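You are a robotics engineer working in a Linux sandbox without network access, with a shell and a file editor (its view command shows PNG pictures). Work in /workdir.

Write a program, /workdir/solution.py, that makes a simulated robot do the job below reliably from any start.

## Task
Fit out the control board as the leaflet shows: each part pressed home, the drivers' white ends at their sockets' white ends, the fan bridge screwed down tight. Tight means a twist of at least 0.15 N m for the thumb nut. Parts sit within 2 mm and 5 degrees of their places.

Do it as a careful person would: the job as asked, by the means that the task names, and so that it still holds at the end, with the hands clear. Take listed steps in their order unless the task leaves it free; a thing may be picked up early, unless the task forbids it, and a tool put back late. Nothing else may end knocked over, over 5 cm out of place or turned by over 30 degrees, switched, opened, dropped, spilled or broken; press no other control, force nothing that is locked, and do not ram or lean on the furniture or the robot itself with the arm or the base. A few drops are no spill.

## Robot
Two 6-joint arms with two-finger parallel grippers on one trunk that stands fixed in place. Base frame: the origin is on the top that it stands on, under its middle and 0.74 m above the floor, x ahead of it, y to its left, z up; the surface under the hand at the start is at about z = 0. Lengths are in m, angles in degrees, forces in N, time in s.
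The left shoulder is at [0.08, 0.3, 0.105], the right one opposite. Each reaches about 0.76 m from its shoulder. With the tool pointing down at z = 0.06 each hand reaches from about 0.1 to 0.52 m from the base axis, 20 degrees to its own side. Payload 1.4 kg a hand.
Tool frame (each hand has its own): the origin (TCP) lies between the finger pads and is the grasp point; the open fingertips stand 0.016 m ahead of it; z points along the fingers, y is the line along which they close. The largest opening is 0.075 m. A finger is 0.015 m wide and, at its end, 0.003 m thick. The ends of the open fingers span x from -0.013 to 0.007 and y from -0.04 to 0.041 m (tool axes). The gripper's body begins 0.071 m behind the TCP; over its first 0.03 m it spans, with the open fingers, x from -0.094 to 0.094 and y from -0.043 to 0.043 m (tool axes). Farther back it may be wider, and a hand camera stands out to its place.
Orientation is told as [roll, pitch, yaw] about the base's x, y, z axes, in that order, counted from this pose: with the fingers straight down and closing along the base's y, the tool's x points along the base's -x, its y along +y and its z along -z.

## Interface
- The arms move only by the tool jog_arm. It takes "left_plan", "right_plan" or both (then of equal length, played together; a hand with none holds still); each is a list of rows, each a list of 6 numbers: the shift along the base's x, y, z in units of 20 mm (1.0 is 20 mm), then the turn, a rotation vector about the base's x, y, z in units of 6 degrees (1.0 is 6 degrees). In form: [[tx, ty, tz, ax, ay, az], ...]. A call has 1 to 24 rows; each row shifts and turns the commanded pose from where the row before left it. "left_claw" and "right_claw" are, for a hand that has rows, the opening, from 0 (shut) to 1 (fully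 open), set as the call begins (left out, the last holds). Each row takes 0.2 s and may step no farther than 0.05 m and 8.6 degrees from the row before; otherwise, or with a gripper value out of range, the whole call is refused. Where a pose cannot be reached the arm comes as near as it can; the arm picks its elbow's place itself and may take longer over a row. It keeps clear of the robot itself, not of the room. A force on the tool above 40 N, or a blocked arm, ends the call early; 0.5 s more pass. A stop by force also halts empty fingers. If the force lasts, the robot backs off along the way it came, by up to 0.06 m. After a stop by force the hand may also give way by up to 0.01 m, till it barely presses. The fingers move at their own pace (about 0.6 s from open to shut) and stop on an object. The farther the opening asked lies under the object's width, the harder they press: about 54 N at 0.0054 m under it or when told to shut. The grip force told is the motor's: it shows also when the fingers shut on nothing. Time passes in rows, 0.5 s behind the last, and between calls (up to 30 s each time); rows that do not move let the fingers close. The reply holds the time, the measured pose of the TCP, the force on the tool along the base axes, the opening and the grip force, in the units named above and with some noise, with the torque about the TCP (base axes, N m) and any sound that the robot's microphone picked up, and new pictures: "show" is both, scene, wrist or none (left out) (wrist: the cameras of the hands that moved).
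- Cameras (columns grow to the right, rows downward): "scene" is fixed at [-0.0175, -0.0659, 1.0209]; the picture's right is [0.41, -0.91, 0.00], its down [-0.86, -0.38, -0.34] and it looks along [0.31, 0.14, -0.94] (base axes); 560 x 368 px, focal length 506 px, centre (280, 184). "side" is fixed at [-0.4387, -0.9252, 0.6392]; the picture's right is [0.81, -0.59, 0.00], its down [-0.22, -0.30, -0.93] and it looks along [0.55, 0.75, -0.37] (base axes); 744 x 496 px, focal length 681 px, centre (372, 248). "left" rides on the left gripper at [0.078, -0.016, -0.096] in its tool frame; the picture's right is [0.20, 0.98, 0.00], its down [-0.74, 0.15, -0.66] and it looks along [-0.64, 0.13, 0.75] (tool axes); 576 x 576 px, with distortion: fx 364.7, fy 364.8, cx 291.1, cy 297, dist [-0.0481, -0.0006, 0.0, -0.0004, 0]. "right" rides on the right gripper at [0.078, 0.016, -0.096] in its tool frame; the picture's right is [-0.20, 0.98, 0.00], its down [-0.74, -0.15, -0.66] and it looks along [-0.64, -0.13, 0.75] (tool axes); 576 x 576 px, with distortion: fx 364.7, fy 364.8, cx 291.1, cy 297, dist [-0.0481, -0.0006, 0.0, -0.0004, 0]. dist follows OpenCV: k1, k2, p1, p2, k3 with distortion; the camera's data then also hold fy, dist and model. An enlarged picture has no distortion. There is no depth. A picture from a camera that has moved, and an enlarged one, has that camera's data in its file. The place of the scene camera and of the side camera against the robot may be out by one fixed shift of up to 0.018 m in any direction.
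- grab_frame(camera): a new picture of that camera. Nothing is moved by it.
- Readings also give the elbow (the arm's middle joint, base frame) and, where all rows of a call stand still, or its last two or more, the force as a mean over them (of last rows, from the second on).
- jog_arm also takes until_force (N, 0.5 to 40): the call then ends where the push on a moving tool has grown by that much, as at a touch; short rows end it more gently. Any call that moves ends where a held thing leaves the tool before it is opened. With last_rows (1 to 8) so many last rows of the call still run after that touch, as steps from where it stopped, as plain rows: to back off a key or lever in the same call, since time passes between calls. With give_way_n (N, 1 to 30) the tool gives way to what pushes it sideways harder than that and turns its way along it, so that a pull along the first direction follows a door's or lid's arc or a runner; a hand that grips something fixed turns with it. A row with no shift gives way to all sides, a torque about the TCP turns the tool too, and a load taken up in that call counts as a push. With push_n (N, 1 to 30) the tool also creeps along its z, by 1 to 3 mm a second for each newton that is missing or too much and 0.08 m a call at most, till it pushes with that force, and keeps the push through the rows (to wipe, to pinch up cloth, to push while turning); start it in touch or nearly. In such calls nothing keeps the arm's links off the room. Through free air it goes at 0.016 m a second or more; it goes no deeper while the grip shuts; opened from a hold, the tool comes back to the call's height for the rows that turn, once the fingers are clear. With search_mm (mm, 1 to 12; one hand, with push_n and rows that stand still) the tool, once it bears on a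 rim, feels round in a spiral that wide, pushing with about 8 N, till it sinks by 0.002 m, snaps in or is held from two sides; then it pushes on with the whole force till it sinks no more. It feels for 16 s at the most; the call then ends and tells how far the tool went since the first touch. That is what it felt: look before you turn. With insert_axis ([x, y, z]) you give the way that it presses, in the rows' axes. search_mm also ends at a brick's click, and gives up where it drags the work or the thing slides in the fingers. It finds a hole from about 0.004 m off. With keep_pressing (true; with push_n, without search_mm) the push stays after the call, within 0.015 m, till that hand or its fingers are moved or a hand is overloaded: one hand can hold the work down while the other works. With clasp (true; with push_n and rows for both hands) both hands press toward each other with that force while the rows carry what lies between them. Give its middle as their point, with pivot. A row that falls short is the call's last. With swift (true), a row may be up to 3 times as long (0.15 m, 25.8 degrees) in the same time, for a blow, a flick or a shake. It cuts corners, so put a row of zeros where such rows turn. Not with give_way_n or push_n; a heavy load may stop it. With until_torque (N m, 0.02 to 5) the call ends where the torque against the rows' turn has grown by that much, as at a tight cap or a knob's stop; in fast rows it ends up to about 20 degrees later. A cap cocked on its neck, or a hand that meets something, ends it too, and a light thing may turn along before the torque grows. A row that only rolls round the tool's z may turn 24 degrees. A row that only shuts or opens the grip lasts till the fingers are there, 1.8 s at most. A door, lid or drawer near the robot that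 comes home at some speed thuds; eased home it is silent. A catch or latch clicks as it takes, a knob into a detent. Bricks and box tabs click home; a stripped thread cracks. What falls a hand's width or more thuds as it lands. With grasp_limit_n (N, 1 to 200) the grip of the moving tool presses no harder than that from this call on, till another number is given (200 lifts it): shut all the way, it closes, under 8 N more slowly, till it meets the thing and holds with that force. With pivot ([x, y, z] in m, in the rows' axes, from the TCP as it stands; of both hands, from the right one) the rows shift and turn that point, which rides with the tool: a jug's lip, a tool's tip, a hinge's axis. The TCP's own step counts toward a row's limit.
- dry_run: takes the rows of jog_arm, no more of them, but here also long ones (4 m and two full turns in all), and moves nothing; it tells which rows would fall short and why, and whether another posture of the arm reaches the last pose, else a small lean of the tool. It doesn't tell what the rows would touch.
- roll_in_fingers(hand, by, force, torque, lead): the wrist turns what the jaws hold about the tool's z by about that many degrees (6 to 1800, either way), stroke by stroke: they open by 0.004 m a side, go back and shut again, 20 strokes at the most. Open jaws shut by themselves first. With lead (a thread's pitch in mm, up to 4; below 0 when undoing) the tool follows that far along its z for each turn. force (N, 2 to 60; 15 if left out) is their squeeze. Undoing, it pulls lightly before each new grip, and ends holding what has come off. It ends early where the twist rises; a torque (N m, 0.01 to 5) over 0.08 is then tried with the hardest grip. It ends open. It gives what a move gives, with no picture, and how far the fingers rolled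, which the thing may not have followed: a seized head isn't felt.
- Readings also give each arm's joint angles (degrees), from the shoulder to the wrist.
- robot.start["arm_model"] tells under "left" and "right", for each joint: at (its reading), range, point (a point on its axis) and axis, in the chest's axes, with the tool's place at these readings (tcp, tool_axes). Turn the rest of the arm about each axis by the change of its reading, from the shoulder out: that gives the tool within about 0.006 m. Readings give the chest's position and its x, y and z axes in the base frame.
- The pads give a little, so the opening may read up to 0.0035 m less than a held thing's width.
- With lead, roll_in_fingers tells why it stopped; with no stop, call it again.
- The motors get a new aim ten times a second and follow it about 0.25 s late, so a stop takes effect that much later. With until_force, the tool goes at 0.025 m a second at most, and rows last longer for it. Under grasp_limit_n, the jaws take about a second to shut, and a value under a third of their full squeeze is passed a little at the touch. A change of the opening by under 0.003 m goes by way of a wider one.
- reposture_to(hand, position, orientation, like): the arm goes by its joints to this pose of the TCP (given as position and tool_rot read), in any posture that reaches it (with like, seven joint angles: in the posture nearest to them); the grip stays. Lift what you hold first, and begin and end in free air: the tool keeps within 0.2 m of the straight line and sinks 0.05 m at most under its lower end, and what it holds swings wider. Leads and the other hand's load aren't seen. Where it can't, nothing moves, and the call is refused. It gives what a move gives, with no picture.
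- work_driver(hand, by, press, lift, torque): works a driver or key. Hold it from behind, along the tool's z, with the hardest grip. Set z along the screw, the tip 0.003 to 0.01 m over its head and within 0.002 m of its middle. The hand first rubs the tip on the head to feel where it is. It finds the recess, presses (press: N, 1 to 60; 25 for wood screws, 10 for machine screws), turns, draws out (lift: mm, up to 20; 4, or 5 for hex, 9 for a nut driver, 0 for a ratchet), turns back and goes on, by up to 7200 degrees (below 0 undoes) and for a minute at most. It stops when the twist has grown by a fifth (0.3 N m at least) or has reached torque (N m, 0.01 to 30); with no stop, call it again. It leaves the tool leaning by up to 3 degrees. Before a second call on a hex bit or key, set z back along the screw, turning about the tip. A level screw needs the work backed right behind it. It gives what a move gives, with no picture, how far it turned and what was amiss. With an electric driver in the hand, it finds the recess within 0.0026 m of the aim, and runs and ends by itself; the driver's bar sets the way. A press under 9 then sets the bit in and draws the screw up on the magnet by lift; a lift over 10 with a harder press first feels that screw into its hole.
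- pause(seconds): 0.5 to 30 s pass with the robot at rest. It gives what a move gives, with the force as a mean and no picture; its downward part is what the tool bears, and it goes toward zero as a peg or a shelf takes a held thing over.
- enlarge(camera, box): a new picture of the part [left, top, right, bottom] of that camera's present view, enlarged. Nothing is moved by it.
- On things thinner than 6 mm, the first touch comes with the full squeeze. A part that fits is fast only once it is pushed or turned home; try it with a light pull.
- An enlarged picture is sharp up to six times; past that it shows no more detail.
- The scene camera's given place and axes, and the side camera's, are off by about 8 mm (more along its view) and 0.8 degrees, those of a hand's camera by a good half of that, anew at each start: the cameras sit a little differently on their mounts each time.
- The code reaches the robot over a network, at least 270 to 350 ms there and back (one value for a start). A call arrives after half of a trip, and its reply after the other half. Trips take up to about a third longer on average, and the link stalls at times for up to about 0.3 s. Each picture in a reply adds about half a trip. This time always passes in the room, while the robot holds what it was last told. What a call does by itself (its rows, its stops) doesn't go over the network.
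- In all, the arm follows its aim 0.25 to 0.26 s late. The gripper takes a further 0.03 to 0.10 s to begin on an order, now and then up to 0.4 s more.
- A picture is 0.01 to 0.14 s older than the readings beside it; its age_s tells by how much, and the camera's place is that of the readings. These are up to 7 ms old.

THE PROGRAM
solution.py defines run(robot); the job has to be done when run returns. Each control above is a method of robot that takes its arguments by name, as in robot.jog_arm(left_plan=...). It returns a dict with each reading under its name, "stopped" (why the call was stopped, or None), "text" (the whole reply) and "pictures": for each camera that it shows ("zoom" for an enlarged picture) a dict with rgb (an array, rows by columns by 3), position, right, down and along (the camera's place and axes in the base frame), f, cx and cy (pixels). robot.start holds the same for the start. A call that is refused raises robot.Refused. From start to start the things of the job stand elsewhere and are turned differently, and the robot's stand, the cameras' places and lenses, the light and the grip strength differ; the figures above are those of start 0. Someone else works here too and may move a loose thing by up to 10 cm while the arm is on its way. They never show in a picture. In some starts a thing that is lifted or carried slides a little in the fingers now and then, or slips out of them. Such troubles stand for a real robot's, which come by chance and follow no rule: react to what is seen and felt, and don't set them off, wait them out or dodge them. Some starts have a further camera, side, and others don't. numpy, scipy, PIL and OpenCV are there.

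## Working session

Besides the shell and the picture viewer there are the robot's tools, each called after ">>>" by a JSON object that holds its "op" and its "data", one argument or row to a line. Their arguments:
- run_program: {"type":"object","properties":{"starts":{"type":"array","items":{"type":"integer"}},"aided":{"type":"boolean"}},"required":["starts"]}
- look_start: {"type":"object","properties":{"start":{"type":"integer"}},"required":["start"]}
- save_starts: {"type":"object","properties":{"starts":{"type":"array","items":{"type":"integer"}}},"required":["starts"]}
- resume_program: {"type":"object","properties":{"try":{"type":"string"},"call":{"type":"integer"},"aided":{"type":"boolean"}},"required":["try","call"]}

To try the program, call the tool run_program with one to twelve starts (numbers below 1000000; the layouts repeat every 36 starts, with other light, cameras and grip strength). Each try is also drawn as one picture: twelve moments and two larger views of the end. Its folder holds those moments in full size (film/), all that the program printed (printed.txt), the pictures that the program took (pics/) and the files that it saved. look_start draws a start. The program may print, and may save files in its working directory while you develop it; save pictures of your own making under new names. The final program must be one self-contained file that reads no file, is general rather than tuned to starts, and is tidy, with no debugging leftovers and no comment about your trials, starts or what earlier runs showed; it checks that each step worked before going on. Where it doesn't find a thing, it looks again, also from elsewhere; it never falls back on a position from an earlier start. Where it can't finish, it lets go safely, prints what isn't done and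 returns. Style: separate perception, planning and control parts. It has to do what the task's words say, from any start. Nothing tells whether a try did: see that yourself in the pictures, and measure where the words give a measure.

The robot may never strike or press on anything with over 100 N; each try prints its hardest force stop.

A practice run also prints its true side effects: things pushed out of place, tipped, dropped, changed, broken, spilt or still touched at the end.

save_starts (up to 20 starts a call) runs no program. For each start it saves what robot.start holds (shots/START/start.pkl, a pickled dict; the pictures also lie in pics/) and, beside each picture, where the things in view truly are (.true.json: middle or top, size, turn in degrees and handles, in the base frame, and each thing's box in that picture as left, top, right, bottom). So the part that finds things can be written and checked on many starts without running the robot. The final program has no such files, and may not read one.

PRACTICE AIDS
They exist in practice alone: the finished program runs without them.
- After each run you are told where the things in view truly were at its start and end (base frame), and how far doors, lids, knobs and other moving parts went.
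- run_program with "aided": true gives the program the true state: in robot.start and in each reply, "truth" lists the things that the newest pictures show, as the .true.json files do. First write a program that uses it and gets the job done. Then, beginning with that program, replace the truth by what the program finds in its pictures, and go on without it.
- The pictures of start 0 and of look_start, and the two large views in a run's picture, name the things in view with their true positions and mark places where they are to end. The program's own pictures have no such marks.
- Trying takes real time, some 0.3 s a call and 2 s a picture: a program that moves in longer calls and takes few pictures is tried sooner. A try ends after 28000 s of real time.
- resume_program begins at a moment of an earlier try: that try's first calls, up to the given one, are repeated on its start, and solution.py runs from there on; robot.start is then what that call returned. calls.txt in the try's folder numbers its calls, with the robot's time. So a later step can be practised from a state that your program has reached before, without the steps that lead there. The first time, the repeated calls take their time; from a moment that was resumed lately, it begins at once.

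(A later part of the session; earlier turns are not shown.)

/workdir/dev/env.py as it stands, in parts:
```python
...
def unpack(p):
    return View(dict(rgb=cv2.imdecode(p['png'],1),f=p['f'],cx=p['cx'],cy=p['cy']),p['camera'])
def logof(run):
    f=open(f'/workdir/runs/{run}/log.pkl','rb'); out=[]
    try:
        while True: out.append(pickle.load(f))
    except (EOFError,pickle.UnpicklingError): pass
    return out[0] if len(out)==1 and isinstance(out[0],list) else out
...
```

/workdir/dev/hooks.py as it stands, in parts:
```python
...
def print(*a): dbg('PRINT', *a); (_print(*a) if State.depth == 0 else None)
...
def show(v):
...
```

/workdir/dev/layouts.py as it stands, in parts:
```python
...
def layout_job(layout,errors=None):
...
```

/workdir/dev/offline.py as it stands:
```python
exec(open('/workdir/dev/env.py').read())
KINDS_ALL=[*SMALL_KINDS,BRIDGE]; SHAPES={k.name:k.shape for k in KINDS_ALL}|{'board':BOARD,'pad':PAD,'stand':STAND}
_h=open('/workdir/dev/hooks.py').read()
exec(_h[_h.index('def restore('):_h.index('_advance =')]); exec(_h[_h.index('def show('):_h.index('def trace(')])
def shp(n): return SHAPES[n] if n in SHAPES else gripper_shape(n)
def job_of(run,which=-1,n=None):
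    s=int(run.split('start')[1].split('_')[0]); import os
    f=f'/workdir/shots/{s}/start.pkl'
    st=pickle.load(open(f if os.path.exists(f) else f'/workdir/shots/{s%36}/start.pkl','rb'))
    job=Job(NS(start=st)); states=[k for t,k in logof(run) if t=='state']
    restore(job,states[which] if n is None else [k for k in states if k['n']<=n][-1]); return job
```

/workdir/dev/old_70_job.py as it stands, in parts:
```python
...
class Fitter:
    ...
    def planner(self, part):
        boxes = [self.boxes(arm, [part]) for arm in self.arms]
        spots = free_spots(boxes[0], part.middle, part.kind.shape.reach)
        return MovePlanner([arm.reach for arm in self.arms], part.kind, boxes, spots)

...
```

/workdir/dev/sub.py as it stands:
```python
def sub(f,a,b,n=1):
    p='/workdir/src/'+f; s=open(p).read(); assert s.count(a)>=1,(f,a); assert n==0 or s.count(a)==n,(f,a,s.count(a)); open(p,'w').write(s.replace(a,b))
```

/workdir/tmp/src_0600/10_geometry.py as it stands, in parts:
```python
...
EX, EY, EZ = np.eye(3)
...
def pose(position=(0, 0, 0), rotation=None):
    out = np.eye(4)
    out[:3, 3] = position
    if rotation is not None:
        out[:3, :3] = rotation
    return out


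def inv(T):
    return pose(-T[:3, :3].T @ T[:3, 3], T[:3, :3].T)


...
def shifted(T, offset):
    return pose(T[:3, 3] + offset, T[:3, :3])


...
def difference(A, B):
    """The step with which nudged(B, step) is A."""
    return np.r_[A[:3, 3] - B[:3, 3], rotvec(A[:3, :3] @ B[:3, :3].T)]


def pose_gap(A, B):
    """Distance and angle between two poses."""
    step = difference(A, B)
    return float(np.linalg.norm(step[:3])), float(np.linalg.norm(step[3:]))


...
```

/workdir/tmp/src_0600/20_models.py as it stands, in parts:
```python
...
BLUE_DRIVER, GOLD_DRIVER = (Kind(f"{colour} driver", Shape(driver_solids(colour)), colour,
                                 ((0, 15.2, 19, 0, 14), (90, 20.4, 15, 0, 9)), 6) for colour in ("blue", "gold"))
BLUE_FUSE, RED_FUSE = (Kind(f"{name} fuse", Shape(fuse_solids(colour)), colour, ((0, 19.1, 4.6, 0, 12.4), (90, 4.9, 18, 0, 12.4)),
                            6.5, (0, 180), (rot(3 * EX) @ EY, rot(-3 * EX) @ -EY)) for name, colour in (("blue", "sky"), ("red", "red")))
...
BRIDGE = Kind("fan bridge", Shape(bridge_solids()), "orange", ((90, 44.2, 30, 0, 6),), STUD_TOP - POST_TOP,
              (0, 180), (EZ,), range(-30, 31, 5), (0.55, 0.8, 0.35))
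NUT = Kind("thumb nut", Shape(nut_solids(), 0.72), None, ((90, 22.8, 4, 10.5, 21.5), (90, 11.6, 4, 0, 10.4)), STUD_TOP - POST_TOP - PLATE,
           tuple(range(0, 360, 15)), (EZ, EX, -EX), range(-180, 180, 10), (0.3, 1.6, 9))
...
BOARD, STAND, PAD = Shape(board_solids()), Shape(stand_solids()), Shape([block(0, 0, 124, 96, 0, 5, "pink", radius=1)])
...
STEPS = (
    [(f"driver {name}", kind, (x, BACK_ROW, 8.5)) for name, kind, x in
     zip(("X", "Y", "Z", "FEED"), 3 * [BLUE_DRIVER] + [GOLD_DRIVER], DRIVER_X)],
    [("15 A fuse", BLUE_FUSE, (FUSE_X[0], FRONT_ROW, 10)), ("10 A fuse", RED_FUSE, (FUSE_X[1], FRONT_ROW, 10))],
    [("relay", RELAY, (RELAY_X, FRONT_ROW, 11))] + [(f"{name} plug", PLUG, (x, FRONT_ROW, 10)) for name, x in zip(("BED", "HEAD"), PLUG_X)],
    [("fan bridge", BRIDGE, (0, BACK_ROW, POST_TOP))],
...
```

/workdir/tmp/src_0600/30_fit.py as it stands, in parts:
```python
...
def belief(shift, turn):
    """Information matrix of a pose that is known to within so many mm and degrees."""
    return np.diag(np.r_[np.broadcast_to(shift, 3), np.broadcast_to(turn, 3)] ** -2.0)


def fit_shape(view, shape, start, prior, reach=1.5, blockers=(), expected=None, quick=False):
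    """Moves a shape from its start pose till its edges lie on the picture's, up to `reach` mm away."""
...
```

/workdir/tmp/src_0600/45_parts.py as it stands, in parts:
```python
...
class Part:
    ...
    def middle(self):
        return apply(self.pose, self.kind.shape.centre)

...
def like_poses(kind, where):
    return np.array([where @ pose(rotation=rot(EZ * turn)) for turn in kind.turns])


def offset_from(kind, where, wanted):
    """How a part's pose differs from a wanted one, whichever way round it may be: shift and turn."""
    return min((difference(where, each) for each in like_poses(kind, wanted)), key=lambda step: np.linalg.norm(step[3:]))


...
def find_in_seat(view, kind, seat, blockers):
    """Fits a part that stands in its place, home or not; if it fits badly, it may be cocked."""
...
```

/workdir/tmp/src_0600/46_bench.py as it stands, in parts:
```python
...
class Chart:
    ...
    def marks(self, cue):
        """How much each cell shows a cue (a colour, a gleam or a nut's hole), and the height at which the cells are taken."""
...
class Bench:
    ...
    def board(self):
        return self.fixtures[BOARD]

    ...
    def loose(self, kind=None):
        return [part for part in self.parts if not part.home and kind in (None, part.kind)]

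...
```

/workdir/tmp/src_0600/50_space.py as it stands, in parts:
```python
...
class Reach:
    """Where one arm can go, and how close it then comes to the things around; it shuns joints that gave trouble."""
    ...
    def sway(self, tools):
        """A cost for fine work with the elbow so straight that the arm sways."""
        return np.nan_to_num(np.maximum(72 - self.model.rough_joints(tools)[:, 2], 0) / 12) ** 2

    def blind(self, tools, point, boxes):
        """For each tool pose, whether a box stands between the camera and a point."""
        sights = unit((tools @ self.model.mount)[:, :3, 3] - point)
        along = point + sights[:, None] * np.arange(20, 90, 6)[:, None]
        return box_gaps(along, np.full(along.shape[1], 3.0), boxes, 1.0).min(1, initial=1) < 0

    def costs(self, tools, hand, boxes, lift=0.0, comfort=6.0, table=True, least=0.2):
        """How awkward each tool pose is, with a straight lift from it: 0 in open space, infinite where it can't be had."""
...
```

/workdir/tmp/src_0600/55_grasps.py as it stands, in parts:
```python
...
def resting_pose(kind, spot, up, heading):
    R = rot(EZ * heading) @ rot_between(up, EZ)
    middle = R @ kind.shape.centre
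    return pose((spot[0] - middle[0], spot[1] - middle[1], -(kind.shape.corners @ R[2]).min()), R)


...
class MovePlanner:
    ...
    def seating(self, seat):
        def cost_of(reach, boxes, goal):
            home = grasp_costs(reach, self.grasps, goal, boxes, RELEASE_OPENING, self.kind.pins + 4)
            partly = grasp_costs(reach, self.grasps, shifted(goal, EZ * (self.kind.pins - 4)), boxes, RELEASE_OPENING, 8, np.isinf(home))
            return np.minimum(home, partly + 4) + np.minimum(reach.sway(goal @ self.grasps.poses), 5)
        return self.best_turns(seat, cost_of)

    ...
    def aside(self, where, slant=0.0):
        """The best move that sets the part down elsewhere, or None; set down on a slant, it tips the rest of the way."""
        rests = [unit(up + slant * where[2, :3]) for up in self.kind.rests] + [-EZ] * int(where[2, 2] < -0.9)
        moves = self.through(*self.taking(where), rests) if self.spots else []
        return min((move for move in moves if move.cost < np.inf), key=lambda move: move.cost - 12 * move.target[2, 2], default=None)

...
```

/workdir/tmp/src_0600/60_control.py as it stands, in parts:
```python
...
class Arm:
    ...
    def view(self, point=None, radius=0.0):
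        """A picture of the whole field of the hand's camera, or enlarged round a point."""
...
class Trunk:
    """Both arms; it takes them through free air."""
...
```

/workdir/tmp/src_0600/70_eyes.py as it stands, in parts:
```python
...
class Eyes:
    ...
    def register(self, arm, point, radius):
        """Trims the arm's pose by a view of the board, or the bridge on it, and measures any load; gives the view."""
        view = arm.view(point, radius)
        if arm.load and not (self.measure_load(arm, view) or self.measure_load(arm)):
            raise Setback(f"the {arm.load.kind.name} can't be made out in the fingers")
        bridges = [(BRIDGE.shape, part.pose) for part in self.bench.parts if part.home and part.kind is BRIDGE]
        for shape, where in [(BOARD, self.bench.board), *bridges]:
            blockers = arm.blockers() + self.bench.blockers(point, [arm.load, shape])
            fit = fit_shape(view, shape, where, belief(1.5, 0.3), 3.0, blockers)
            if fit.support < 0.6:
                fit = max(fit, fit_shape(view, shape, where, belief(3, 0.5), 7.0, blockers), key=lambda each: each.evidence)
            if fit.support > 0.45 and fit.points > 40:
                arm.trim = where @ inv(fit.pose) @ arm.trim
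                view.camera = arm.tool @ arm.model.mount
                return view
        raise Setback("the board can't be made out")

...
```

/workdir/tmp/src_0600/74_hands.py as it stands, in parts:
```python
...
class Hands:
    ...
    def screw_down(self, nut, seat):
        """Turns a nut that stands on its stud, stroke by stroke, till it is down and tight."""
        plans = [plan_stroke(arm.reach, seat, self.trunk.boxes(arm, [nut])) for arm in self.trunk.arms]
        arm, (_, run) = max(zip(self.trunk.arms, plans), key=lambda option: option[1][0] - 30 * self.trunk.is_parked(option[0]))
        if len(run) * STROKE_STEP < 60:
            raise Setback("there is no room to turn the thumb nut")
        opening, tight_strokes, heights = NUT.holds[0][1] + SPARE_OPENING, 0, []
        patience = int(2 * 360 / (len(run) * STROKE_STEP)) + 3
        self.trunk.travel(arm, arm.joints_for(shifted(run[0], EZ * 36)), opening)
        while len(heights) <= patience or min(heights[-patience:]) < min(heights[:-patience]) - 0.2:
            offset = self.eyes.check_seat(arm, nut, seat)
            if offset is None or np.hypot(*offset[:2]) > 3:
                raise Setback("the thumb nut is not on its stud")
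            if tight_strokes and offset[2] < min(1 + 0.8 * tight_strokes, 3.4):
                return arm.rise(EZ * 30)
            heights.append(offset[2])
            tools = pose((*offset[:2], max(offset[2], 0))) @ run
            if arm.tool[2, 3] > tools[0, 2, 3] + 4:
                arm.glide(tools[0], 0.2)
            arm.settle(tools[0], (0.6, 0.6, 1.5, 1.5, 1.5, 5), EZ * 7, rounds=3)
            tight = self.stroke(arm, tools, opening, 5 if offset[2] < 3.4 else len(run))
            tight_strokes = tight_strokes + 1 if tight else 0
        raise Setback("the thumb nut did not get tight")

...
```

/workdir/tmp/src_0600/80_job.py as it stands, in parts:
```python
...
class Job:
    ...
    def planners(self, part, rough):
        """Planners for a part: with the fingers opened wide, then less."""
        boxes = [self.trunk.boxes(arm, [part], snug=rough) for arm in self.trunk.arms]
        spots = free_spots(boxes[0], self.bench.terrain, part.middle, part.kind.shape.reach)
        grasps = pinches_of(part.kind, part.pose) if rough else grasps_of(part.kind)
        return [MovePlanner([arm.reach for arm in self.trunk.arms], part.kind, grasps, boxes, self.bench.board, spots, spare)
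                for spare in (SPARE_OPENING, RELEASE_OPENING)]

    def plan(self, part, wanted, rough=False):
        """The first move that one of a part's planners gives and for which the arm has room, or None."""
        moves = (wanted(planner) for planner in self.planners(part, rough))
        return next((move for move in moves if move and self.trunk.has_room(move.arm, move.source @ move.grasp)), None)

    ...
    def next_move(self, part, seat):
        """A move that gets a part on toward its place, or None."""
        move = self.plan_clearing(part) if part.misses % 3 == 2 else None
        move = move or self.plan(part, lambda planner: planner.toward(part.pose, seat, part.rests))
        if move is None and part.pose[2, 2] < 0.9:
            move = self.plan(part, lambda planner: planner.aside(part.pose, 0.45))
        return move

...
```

View /workdir/tmp/v.png

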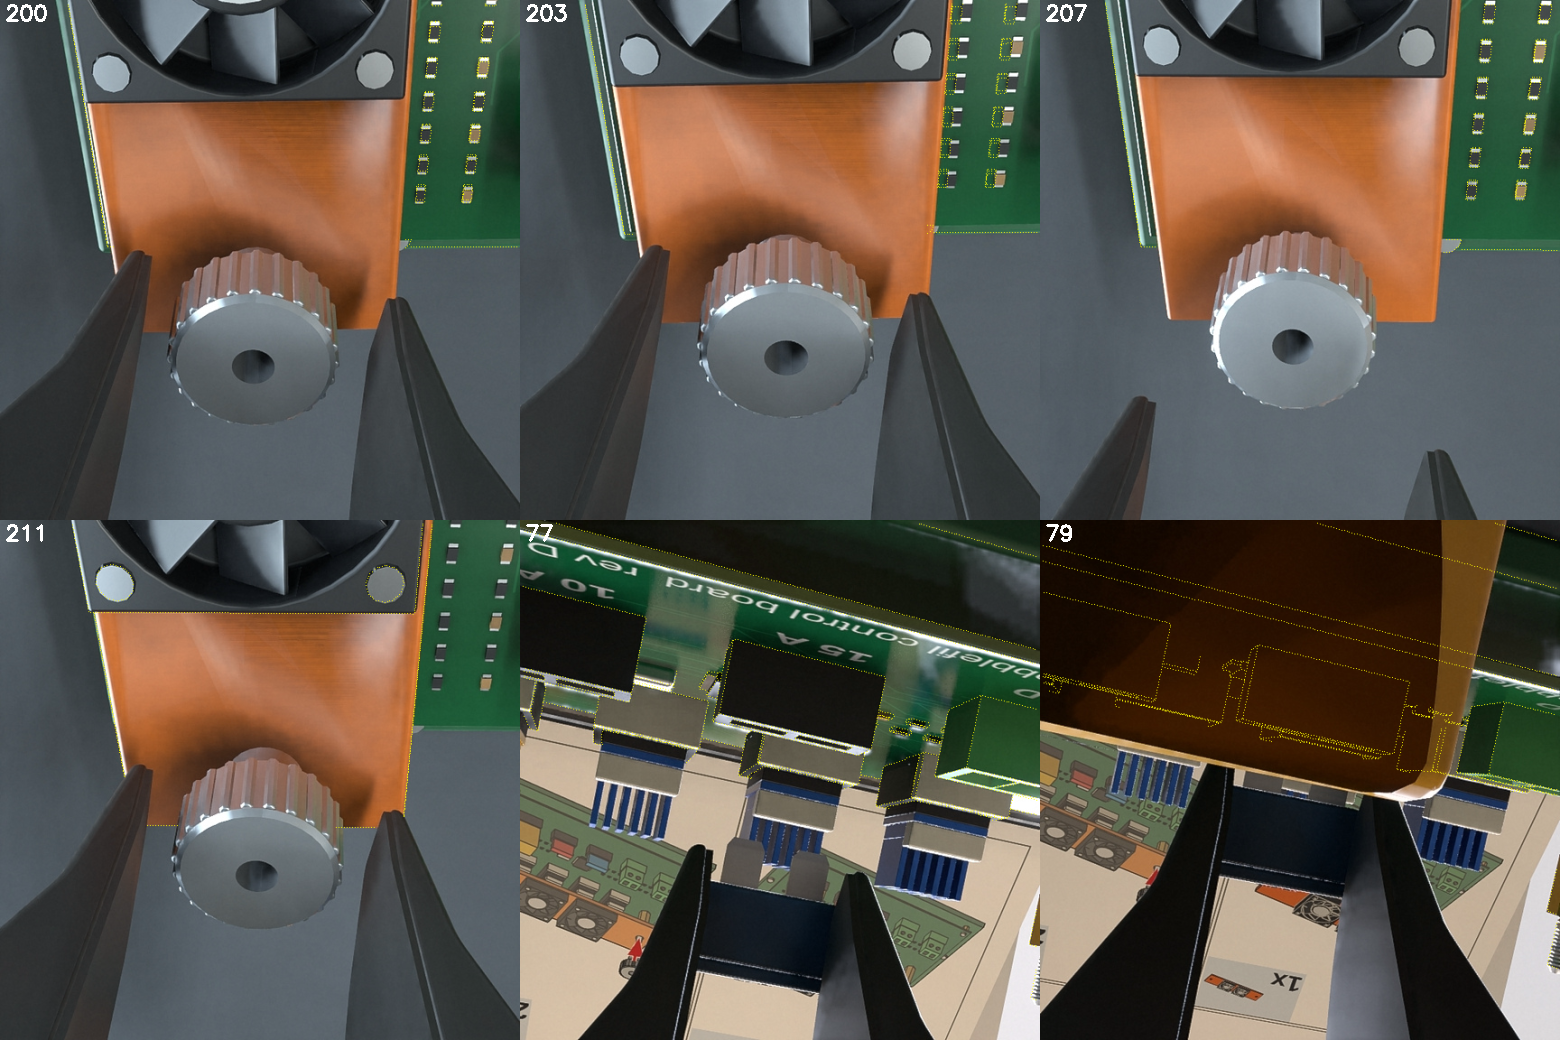

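```bash
cd /workdir && sed -n '/^class Bench/,$p' src/46_bench.py; cat > dev/t106.py <<'EOF'
exec(open('/workdir/dev/offline.py').read())
for run in sys.argv[1:]:
    log=logof(run); st=[k for t,k in log if t=='state'][-1]; board=st['fixtures']['board']
    bp=[p[1] for p in st['parts'] if p[0]=='fan bridge'][0]
    place=[s for step in STEPS for s in step if s[1] is BRIDGE][0][2]
    seat=min(like_poses(BRIDGE,board@pose(place)),key=lambda T:pose_gap(T,bp)[1]); print(run,'bridge off',difference(bp,seat))
    rows=[]; last=None
    for t,k in log:
        if t=='fit' and k['caller']=='register' and k['shape']=='board': last=k
        if t=='fit' and k['caller']=='seat' and k['shape']=='thumb nut':
            v=unpack(k['view']); cam=v.camera.copy(); bl=[(shp(n),w) for n,w in k['blockers']]; nseat=k['start']
            row=[offset_from(NUT,k['pose'],nseat)[:3]]
            blb=[(shp(n),w) for n,w in last['blockers']]
            hand=[b for b in blb if b[0] is not BRIDGE.shape and b[0] is not BOARD]
            f=fit_shape(v,BRIDGE.shape,seat,belief(1.5,0.3),3.0,hand)
            if f.support<0.6: f=max(f,fit_shape(v,BRIDGE.shape,seat,belief(3,0.5),7.0,hand),key=lambda e:e.evidence)
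            v.camera=seat@inv(f.pose)@cam
            row.append(offset_from(NUT,find_in_seat(v,NUT,nseat,bl).pose,nseat)[:3])
            g=fit_shape(v,BOARD,board,belief(0.5,0.1),1.5,blb); v.camera=board@inv(g.pose)@v.camera
            row.append(offset_from(NUT,find_in_seat(v,NUT,nseat,bl).pose,nseat)[:3])
            rows.append(np.r_[np.ravel(row),f.support,g.support,nseat[1,3]])
    rows=np.array(rows)
    for sel in (rows[:,-1]>0,rows[:,-1]<0):
        r=rows[sel]
        for j,n in enumerate(('board ','bridge','both  ')): print(' ',n,'xy',r[:,3*j:3*j+2].mean(0),r[:,3*j:3*j+2].std(0),'z',np.round(r[:,3*j+2],1))
        print('   sup',r[:,9].min().round(2),r[:,10].min().round(2))
EOF
(python3 dev/t106.py 030_start120 030_start116 028_start99 > tmp/a.txt &  python3 dev/t106.py 030_start123 030_start136 025_start65 > tmp/b.txt; wait); cat tmp/a.txt tmp/b.txt
```

```text
class Bench:
    """All that is known of the bench: the board, the other fixtures by their shapes, the parts and the terrain."""

    def __init__(self):
        self.fixtures, self.parts, self.terrain, self.last_seen = {}, [], Terrain(), {}

    @property
    def board(self):
        return self.fixtures[BOARD]

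    def missing(self, kind):
        return sum(each is kind for step in STEPS for _, each, _ in step) - sum(part.kind is kind for part in self.parts)

    def loose(self, kind=None):
        return [part for part in self.parts if not part.home and kind in (None, part.kind)]

    def add(self, part):
        """Takes in a part; if that makes one too many, it is the nearest of its kind, which has been moved."""
        if not self.missing(part.kind):
            if not self.loose(part.kind):
                return
            self.parts.remove(min(self.loose(part.kind), key=lambda other: np.linalg.norm(other.middle - part.middle)))
        self.parts.append(part)

    def boxes(self, without=()):
        boxes = [box for shape, where in self.fixtures.items() for box in solid_boxes(shape, where)]
        for part in self.parts:
            if part not in without:
                boxes += (solid_boxes if part.kind is BRIDGE else bounding_boxes)(part.kind.shape, part.pose)
        return boxes

    def blockers(self, near, without=()):
        """The shapes that may hide something near a point."""
        things = [(part.kind.shape, part.pose) for part in self.parts if part not in without] + list(self.fixtures.items())
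        return [(shape, where) for shape, where in things
                if shape not in without and np.linalg.norm(apply(where, shape.centre) - near) < shape.reach + 60]

    def outlines(self):
        """The corners of each thing."""
        return [part.corners for part in self.parts] + [apply(where, shape.corners) for shape, where in self.fixtures.items()]

    def level_under(self, point):
        """The height of the table, or of the fixture's broad face that lies under a point."""
        levels = [0.0]
        for shape, where in self.fixtures.items():
            under = (np.abs(apply(inv(where), point) - (shape.lo + shape.hi) / 2) < (shape.hi - shape.lo) / 2)[:, :2].all(1)
            levels += list(shape.hi[under & ((shape.hi - shape.lo)[:, 0] > 100), 2] - shape.lo[:, 2].min())
        return max(levels)

    def ground(self, part, flat=False):
        """Sets a part's height so that it rests on what is under it, if it nearly does; with `flat`, a flat one's tilt too."""
        for up in part.kind.rests if flat and np.ptp(part.corners[:, 2]) < 8 else ():
            if angle_between(up, part.pose[2, :3]) < 6:
                turned = pose(part.middle, rot_between(part.pose[:3, :3] @ up, EZ) @ part.pose[:3, :3])
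                part.pose = turned @ pose(-part.kind.shape.centre)
        lowest = part.corners[part.corners[:, 2].argmin()]
        drop = lowest[2] - self.level_under(lowest)
        if abs(drop) < 3.0:
            part.pose = shifted(part.pose, -EZ * drop)
030_start120 bridge off [-0.   -0.24  0.79  0.11 -0.03  0.03]
  board  xy [-0.15 -0.25] [0.35 0.25] z [6.1 5.5 5.3 4.9 4.4 5.4 4.8 4.  3.7 3.2 2.5 2.5 4.1 3.5 0.8 1.5]
  bridge xy [-0.   -0.25] [0.12 0.26] z [5.5 5.4 5.2 4.7 4.3 3.3 3.2 2.7 1.9 1.4 0.9 1.1 1.7 1.8 0.9 0.4]
  both   xy [-0.06 -0.1 ] [0.23 0.2 ] z [5.9 5.6 5.4 4.9 4.5 3.7 3.3 2.6 2.  1.6 1.1 1.  2.4 2.1 1.  0.4]
   sup 0.74 0.0
  board  xy [-0.09  0.03] [0.12 0.11] z [6.2 5.6 5.3 4.9 4.2 3.8 3.3 2.7 2.1 1.7 1.2 1.3]
  bridge xy [0.07 0.18] [0.13 0.16] z [4.8 4.3 4.7 4.2 3.7 3.2 2.6 2.2 1.5 1.  0.5 0.5]
  both   xy [-0.09 -0.01] [0.14 0.17] z [5.8 4.9 5.2 4.7 4.1 3.6 3.2 2.5 2.  1.5 1.  1.2]
   sup 0.7 0.61
030_start116 bridge off [ 0.16 -0.12  0.5  -0.06 -0.19 -0.01]
  board  xy [ 0.08 -0.21] [0.07 0.17] z [5.7 5.8 5.6 5.  4.5 4.  3.5 3.  2.6 2.1 1.6 1.2]
  bridge xy [-0.09 -0.22] [0.08 0.23] z [5.1 5.3 5.1 4.2 3.6 3.1 2.7 2.5 2.  1.2 0.9 0.6]
  both   xy [ 0.15 -0.26] [0.07 0.21] z [5.6 5.7 5.6 5.  4.5 4.  3.5 3.  2.6 2.1 1.5 1.2]
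   sup 0.9 0.78
  board  xy [-0.04 -0.08] [0.13 0.17] z [5.9 6.  5.2 4.7 4.4 3.9 3.4 2.7 2.4 1.9 1.4 1.3]
  bridge xy [ 0.08 -0.08] [0.14 0.13] z [4.5 4.6 4.8 4.3 3.8 3.4 2.8 2.2 1.9 1.2 0.6 0.5]
  both   xy [ 0.09 -0.12] [0.18 0.19] z [5.4 5.6 5.  4.6 4.2 4.  3.4 2.8 2.5 1.8 1.3 1.3]
   sup 0.68 0.59
028_start99 bridge off [-0.71  0.14  0.68 -0.01 -0.36  0.14]
  board  xy [-0.07 -0.31] [0.12 0.35] z [5.8 5.6 8.2 6.3 5.7 5.1 4.8 4.1 3.7 3.1 2.7 2.6 2.4 2.4 2.4 2.5 2.5 2.7 1.5 1.4]
  bridge xy [ 0.59 -0.35] [0.12 0.15] z [6.  5.4 4.6 4.3 3.8 3.4 2.5 2.1 1.6 1.1 0.6 0.7 0.6 0.6 0.5 0.4 0.5 0.5 1.  0.6]
  both   xy [ 0.06 -0.3 ] [0.22 0.28] z [5.8 5.7 5.4 4.8 4.2 3.7 4.3 4.1 3.7 3.1 1.1 1.  2.3 2.3 2.2 2.4 0.9 2.5 2.3 0.6]
   sup 0.79 0.0
  board  xy [ 0.05 -0.14] [0.21 0.19] z [5.8 5.6 5.1 4.6 4.5 4.1 3.3 2.9 2.5 2.  1.3 1.2]
  bridge xy [0.1  0.16] [0.09 0.08] z [5.8 4.9 4.2 3.8 3.4 2.8 2.3 1.8 1.3 0.8 0.3 0.1]
  both   xy [-0.01 -0.18] [0.22 0.2 ] z [5.6 5.6 5.  4.5 4.5 4.  3.1 3.  2.4 1.9 1.2 1.1]
   sup 0.78 0.7
030_start123 bridge off [-0.78  0.44  0.11 -0.18 -0.38  0.04]
  board  xy [ 0.06 -0.14] [0.06 0.16] z [5.5 5.3 5.2 4.7 4.1 3.7 3.  2.6 2.  1.6 1.1 0.9]
  bridge xy [ 0.66 -0.43] [0.14 0.06] z [ 5.7  4.9  4.2  3.7  3.1  2.5  2.1  1.5  1.   0.6 -0.1 -0.2]
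  both   xy [ 0.09 -0.21] [0.04 0.19] z [5.2 5.4 5.2 4.7 4.1 3.7 3.  2.5 2.1 1.5 1.1 0.9]
   sup 0.84 0.8
  board  xy [-0.01 -0.08] [0.17 0.17] z [5.9 5.5 5.1 4.8 4.3 3.9 3.1 2.7 2.4 2.  1.3 1.2]
  bridge xy [ 0.02 -0.13] [0.1 0.1] z [ 5.2  3.7  3.8  2.9  2.4  2.1  2.   1.   0.4  0.  -0.5 -0.7]
  both   xy [ 0.02 -0.03] [0.16 0.18] z [5.5 5.2 4.9 4.5 4.1 3.7 3.1 2.5 2.1 1.9 1.1 1. ]
   sup 0.74 0.62
030_start136 bridge off [-0.07 -0.24  0.46 -0.14 -0.48  0.11]
  board  xy [ 0.12 -0.34] [0.08 0.28] z [6.5 6.  5.8 5.3 4.7 4.3 3.8 3.2 2.6 2.1 1.7 1.4]
  bridge xy [ 0.13 -0.44] [0.07 0.26] z [5.4 5.4 5.2 4.7 4.1 3.7 3.2 2.7 2.  1.4 0.9 0.8]
  both   xy [ 0.2  -0.36] [0.08 0.26] z [5.7 6.1 5.9 5.3 4.7 4.3 3.8 3.2 2.7 2.1 1.7 1.4]
   sup 0.87 0.83
  board  xy [0.12 0.07] [0.18 0.12] z [5.6 6.5 6.3 5.7 5.6 5.5 5.1 4.5 3.9 3.4 2.9 2.9 3.1 2.8]
  bridge xy [0.11 0.11] [0.14 0.06] z [5.  4.9 4.6 4.1 3.7 3.2 2.7 2.  1.7 1.  0.5 0.2 0.5 0.4]
  both   xy [0.23 0.11] [0.16 0.06] z [5.3 5.6 5.6 5.2 4.8 4.3 3.7 3.  2.7 2.2 1.5 1.5 1.6 1.3]
   sup 0.68 0.44
025_start65 bridge off [ 0.46 -0.18  0.31 -0.07 -0.11  0.04]
  board  xy [ 0.13 -0.39] [0.17 0.24] z [6.  5.6 5.1 4.9 4.4 3.9 3.3 2.9 2.2 1.7 1.2 1. ]
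  bridge xy [-0.23 -0.45] [0.09 0.26] z [4.6 5.2 4.9 4.3 3.9 3.4 2.9 2.4 1.9 1.3 0.8 0.7]
  both   xy [ 0.2  -0.36] [0.12 0.18] z [5.2 5.6 5.4 5.  4.5 4.  3.3 3.  2.3 1.8 1.3 1.1]
   sup 0.81 0.75
  board  xy [ 0.03 -0.17] [0.17 0.23] z [6.  5.5 5.4 5.  4.3 3.9 3.2 2.7 2.1 1.8 1.3 1.1]
  bridge xy [-0.15 -0.07] [0.13 0.16] z [4.8 4.3 4.3 4.1 3.3 3.  2.7 2.3 1.4 1.  0.2 0.5]
  both   xy [ 0.03 -0.16] [0.16 0.2 ] z [5.5 5.3 5.2 4.8 4.2 3.6 3.  2.6 1.9 1.6 1.1 0.9]
   sup 0.72 0.63
```

```bash
cd /workdir && cat > dev/p1.py <<'EOF'
exec(open('/workdir/dev/sub.py').read())
sub('70_eyes.py','''        """Trims the arm's pose by a view of the board, or the bridge on it, and measures any load; gives the view."""
''','''        """Trims the arm's pose by a view of the board, or of the bridge that hides it, and measures any load; gives the view."""
''')
sub('70_eyes.py','''        bridges = [(BRIDGE.shape, part.pose) for part in self.bench.parts if part.home and part.kind is BRIDGE]
        for shape, where in [(BOARD, self.bench.board), *bridges]:
''','''        marks = [(BOARD, self.bench.board)] + [(BRIDGE.shape, part.pose) for part in self.bench.parts if part.home and part.kind is BRIDGE]
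        for shape, where in marks if arm.load else marks[::-1]:
''')
sub('74_hands.py','5 if offset[2] < 3.4 else len(run)','5 if offset[2] < 3.0 else len(run)')
sub('55_grasps.py','''            return np.minimum(home, partly + 4) + np.minimum(reach.sway(goal @ self.grasps.poses), 5)
''','''            costs = np.minimum(home, partly + 4)
            rows = np.flatnonzero(costs < np.inf)
            entries = shifted(goal, EZ * (self.kind.pins + 3)) @ self.grasps.poses[rows]
            costs[rows] += np.minimum(reach.sway(entries), 5) + 5 * reach.blind(entries, goal[:3, 3] + EZ * 3, boxes)
            return costs
''')
sub('50_space.py','np.arange(20, 90, 6)[:, None]','np.arange(20, 120, 7)[:, None]')
sub('80_job.py','''            move = self.plan(part, lambda planner: planner.aside(part.pose, 0.45))
''','''            move = self.plan(part, lambda planner: planner.aside(part.pose, 0.45) or planner.aside(part.pose, 1.3))
''')
EOF
python3 dev/p1.py; cat > dev/t107.py <<'EOF'
exec(open('/workdir/dev/layouts.py').read())
Trunk.has_room=lambda s,side,t:True
job=job_of('030_start136',n=236); part=min(job.bench.loose(BLUE_FUSE),key=lambda p:abs(p.middle[0]-297))
seat=job.bench.board@pose([s for st in STEPS for s in st if s[1] is BLUE_FUSE][0][2])
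print([show(p) for p in job.bench.loose()])
m=job.next_move(part,seat); print(show(part),show(m))
# how often the blind cost strikes at each seat, in the final states
job=layout_job(1); b=job.bench
for step in STEPS:
    for name,kind,place in step:
        kind={GOLD_DRIVER:BLUE_DRIVER,RED_FUSE:BLUE_FUSE}.get(kind,kind); seat=b.board@pose(place); part=b.loose(kind)[0]
        pl=job.planners(part,False)[0]; c=pl.seating(seat)[0]; f=Reach.blind; Reach.blind=lambda s,t,p,b:0; c0=pl.seating(seat)[0]; Reach.blind=f
        ok=np.isfinite(c0); print(name,ok.sum(),'blind share %.2f'%np.mean(c[ok]>c0[ok]+1))
        part.pose,part.home=seat,True
job=layout_job(28); part=job.bench.loose(BLUE_FUSE)[0]; part.pose=resting_pose(BLUE_FUSE,(200,130),-EX,40)
seat=job.bench.board@pose([s for st in STEPS for s in st if s[1] is BLUE_FUSE][0][2]); m=job.next_move(part,seat); print(show(part),show(m), m and m.target[2])
EOF
time python3 dev/t107.py
```

```text
['blue fuse@[296. 136.   3.] up[ 0.  1. -0.]', 'relay@[202. -47.  17.] up[0. 0. 1.]', 'plug@[ 169. -224.    8.] up[0. 0. 1.]', 'red fuse@[453. -85.   2.] up[-0. -1.  0.]', 'thumb nut@[ 390. -172.   11.] up[ 0. -0.  1.]', 'thumb nut@[ 277. -111.   11.] up[0. 0. 1.]', 'plug@[ 408. -257.   12.] up[0. 0. 1.]', 'fan bridge@[372. 191.   7.] up[ 0. -0.  1.]']
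blue fuse@[296. 136.   3.] up[ 0.  1. -0.] Move(22.3 L w19+11 lean 7>3 [278. 238.] up[0. 1. 0.] org[ 5.2  0.  15.2])
driver X 1768 blind share 0.12
driver Y 1715 blind share 0.08
driver Z 1643 blind share 0.14
driver FEED 1854 blind share 0.20
15 A fuse 2578 blind share 0.02
10 A fuse 2600 blind share 0.08
relay 7698 blind share 0.04
BED plug 4353 blind share 0.00
HEAD plug 4274 blind share 0.17
fan bridge 1375 blind share 0.00
left nut 2178 blind share 0.03
right nut 1938 blind share 0.04
blue fuse@[200. 130.  10.] up[-1.  0.  0.] Move(3.4 L w5+11 lean 35>-55 final up[0. 0. 1.] org[ 7.1  0.  18.6]) [ 0.   0.   1.  25.6]
real	1m45.670s
user	1m42.572s
sys	0m3.010s
```

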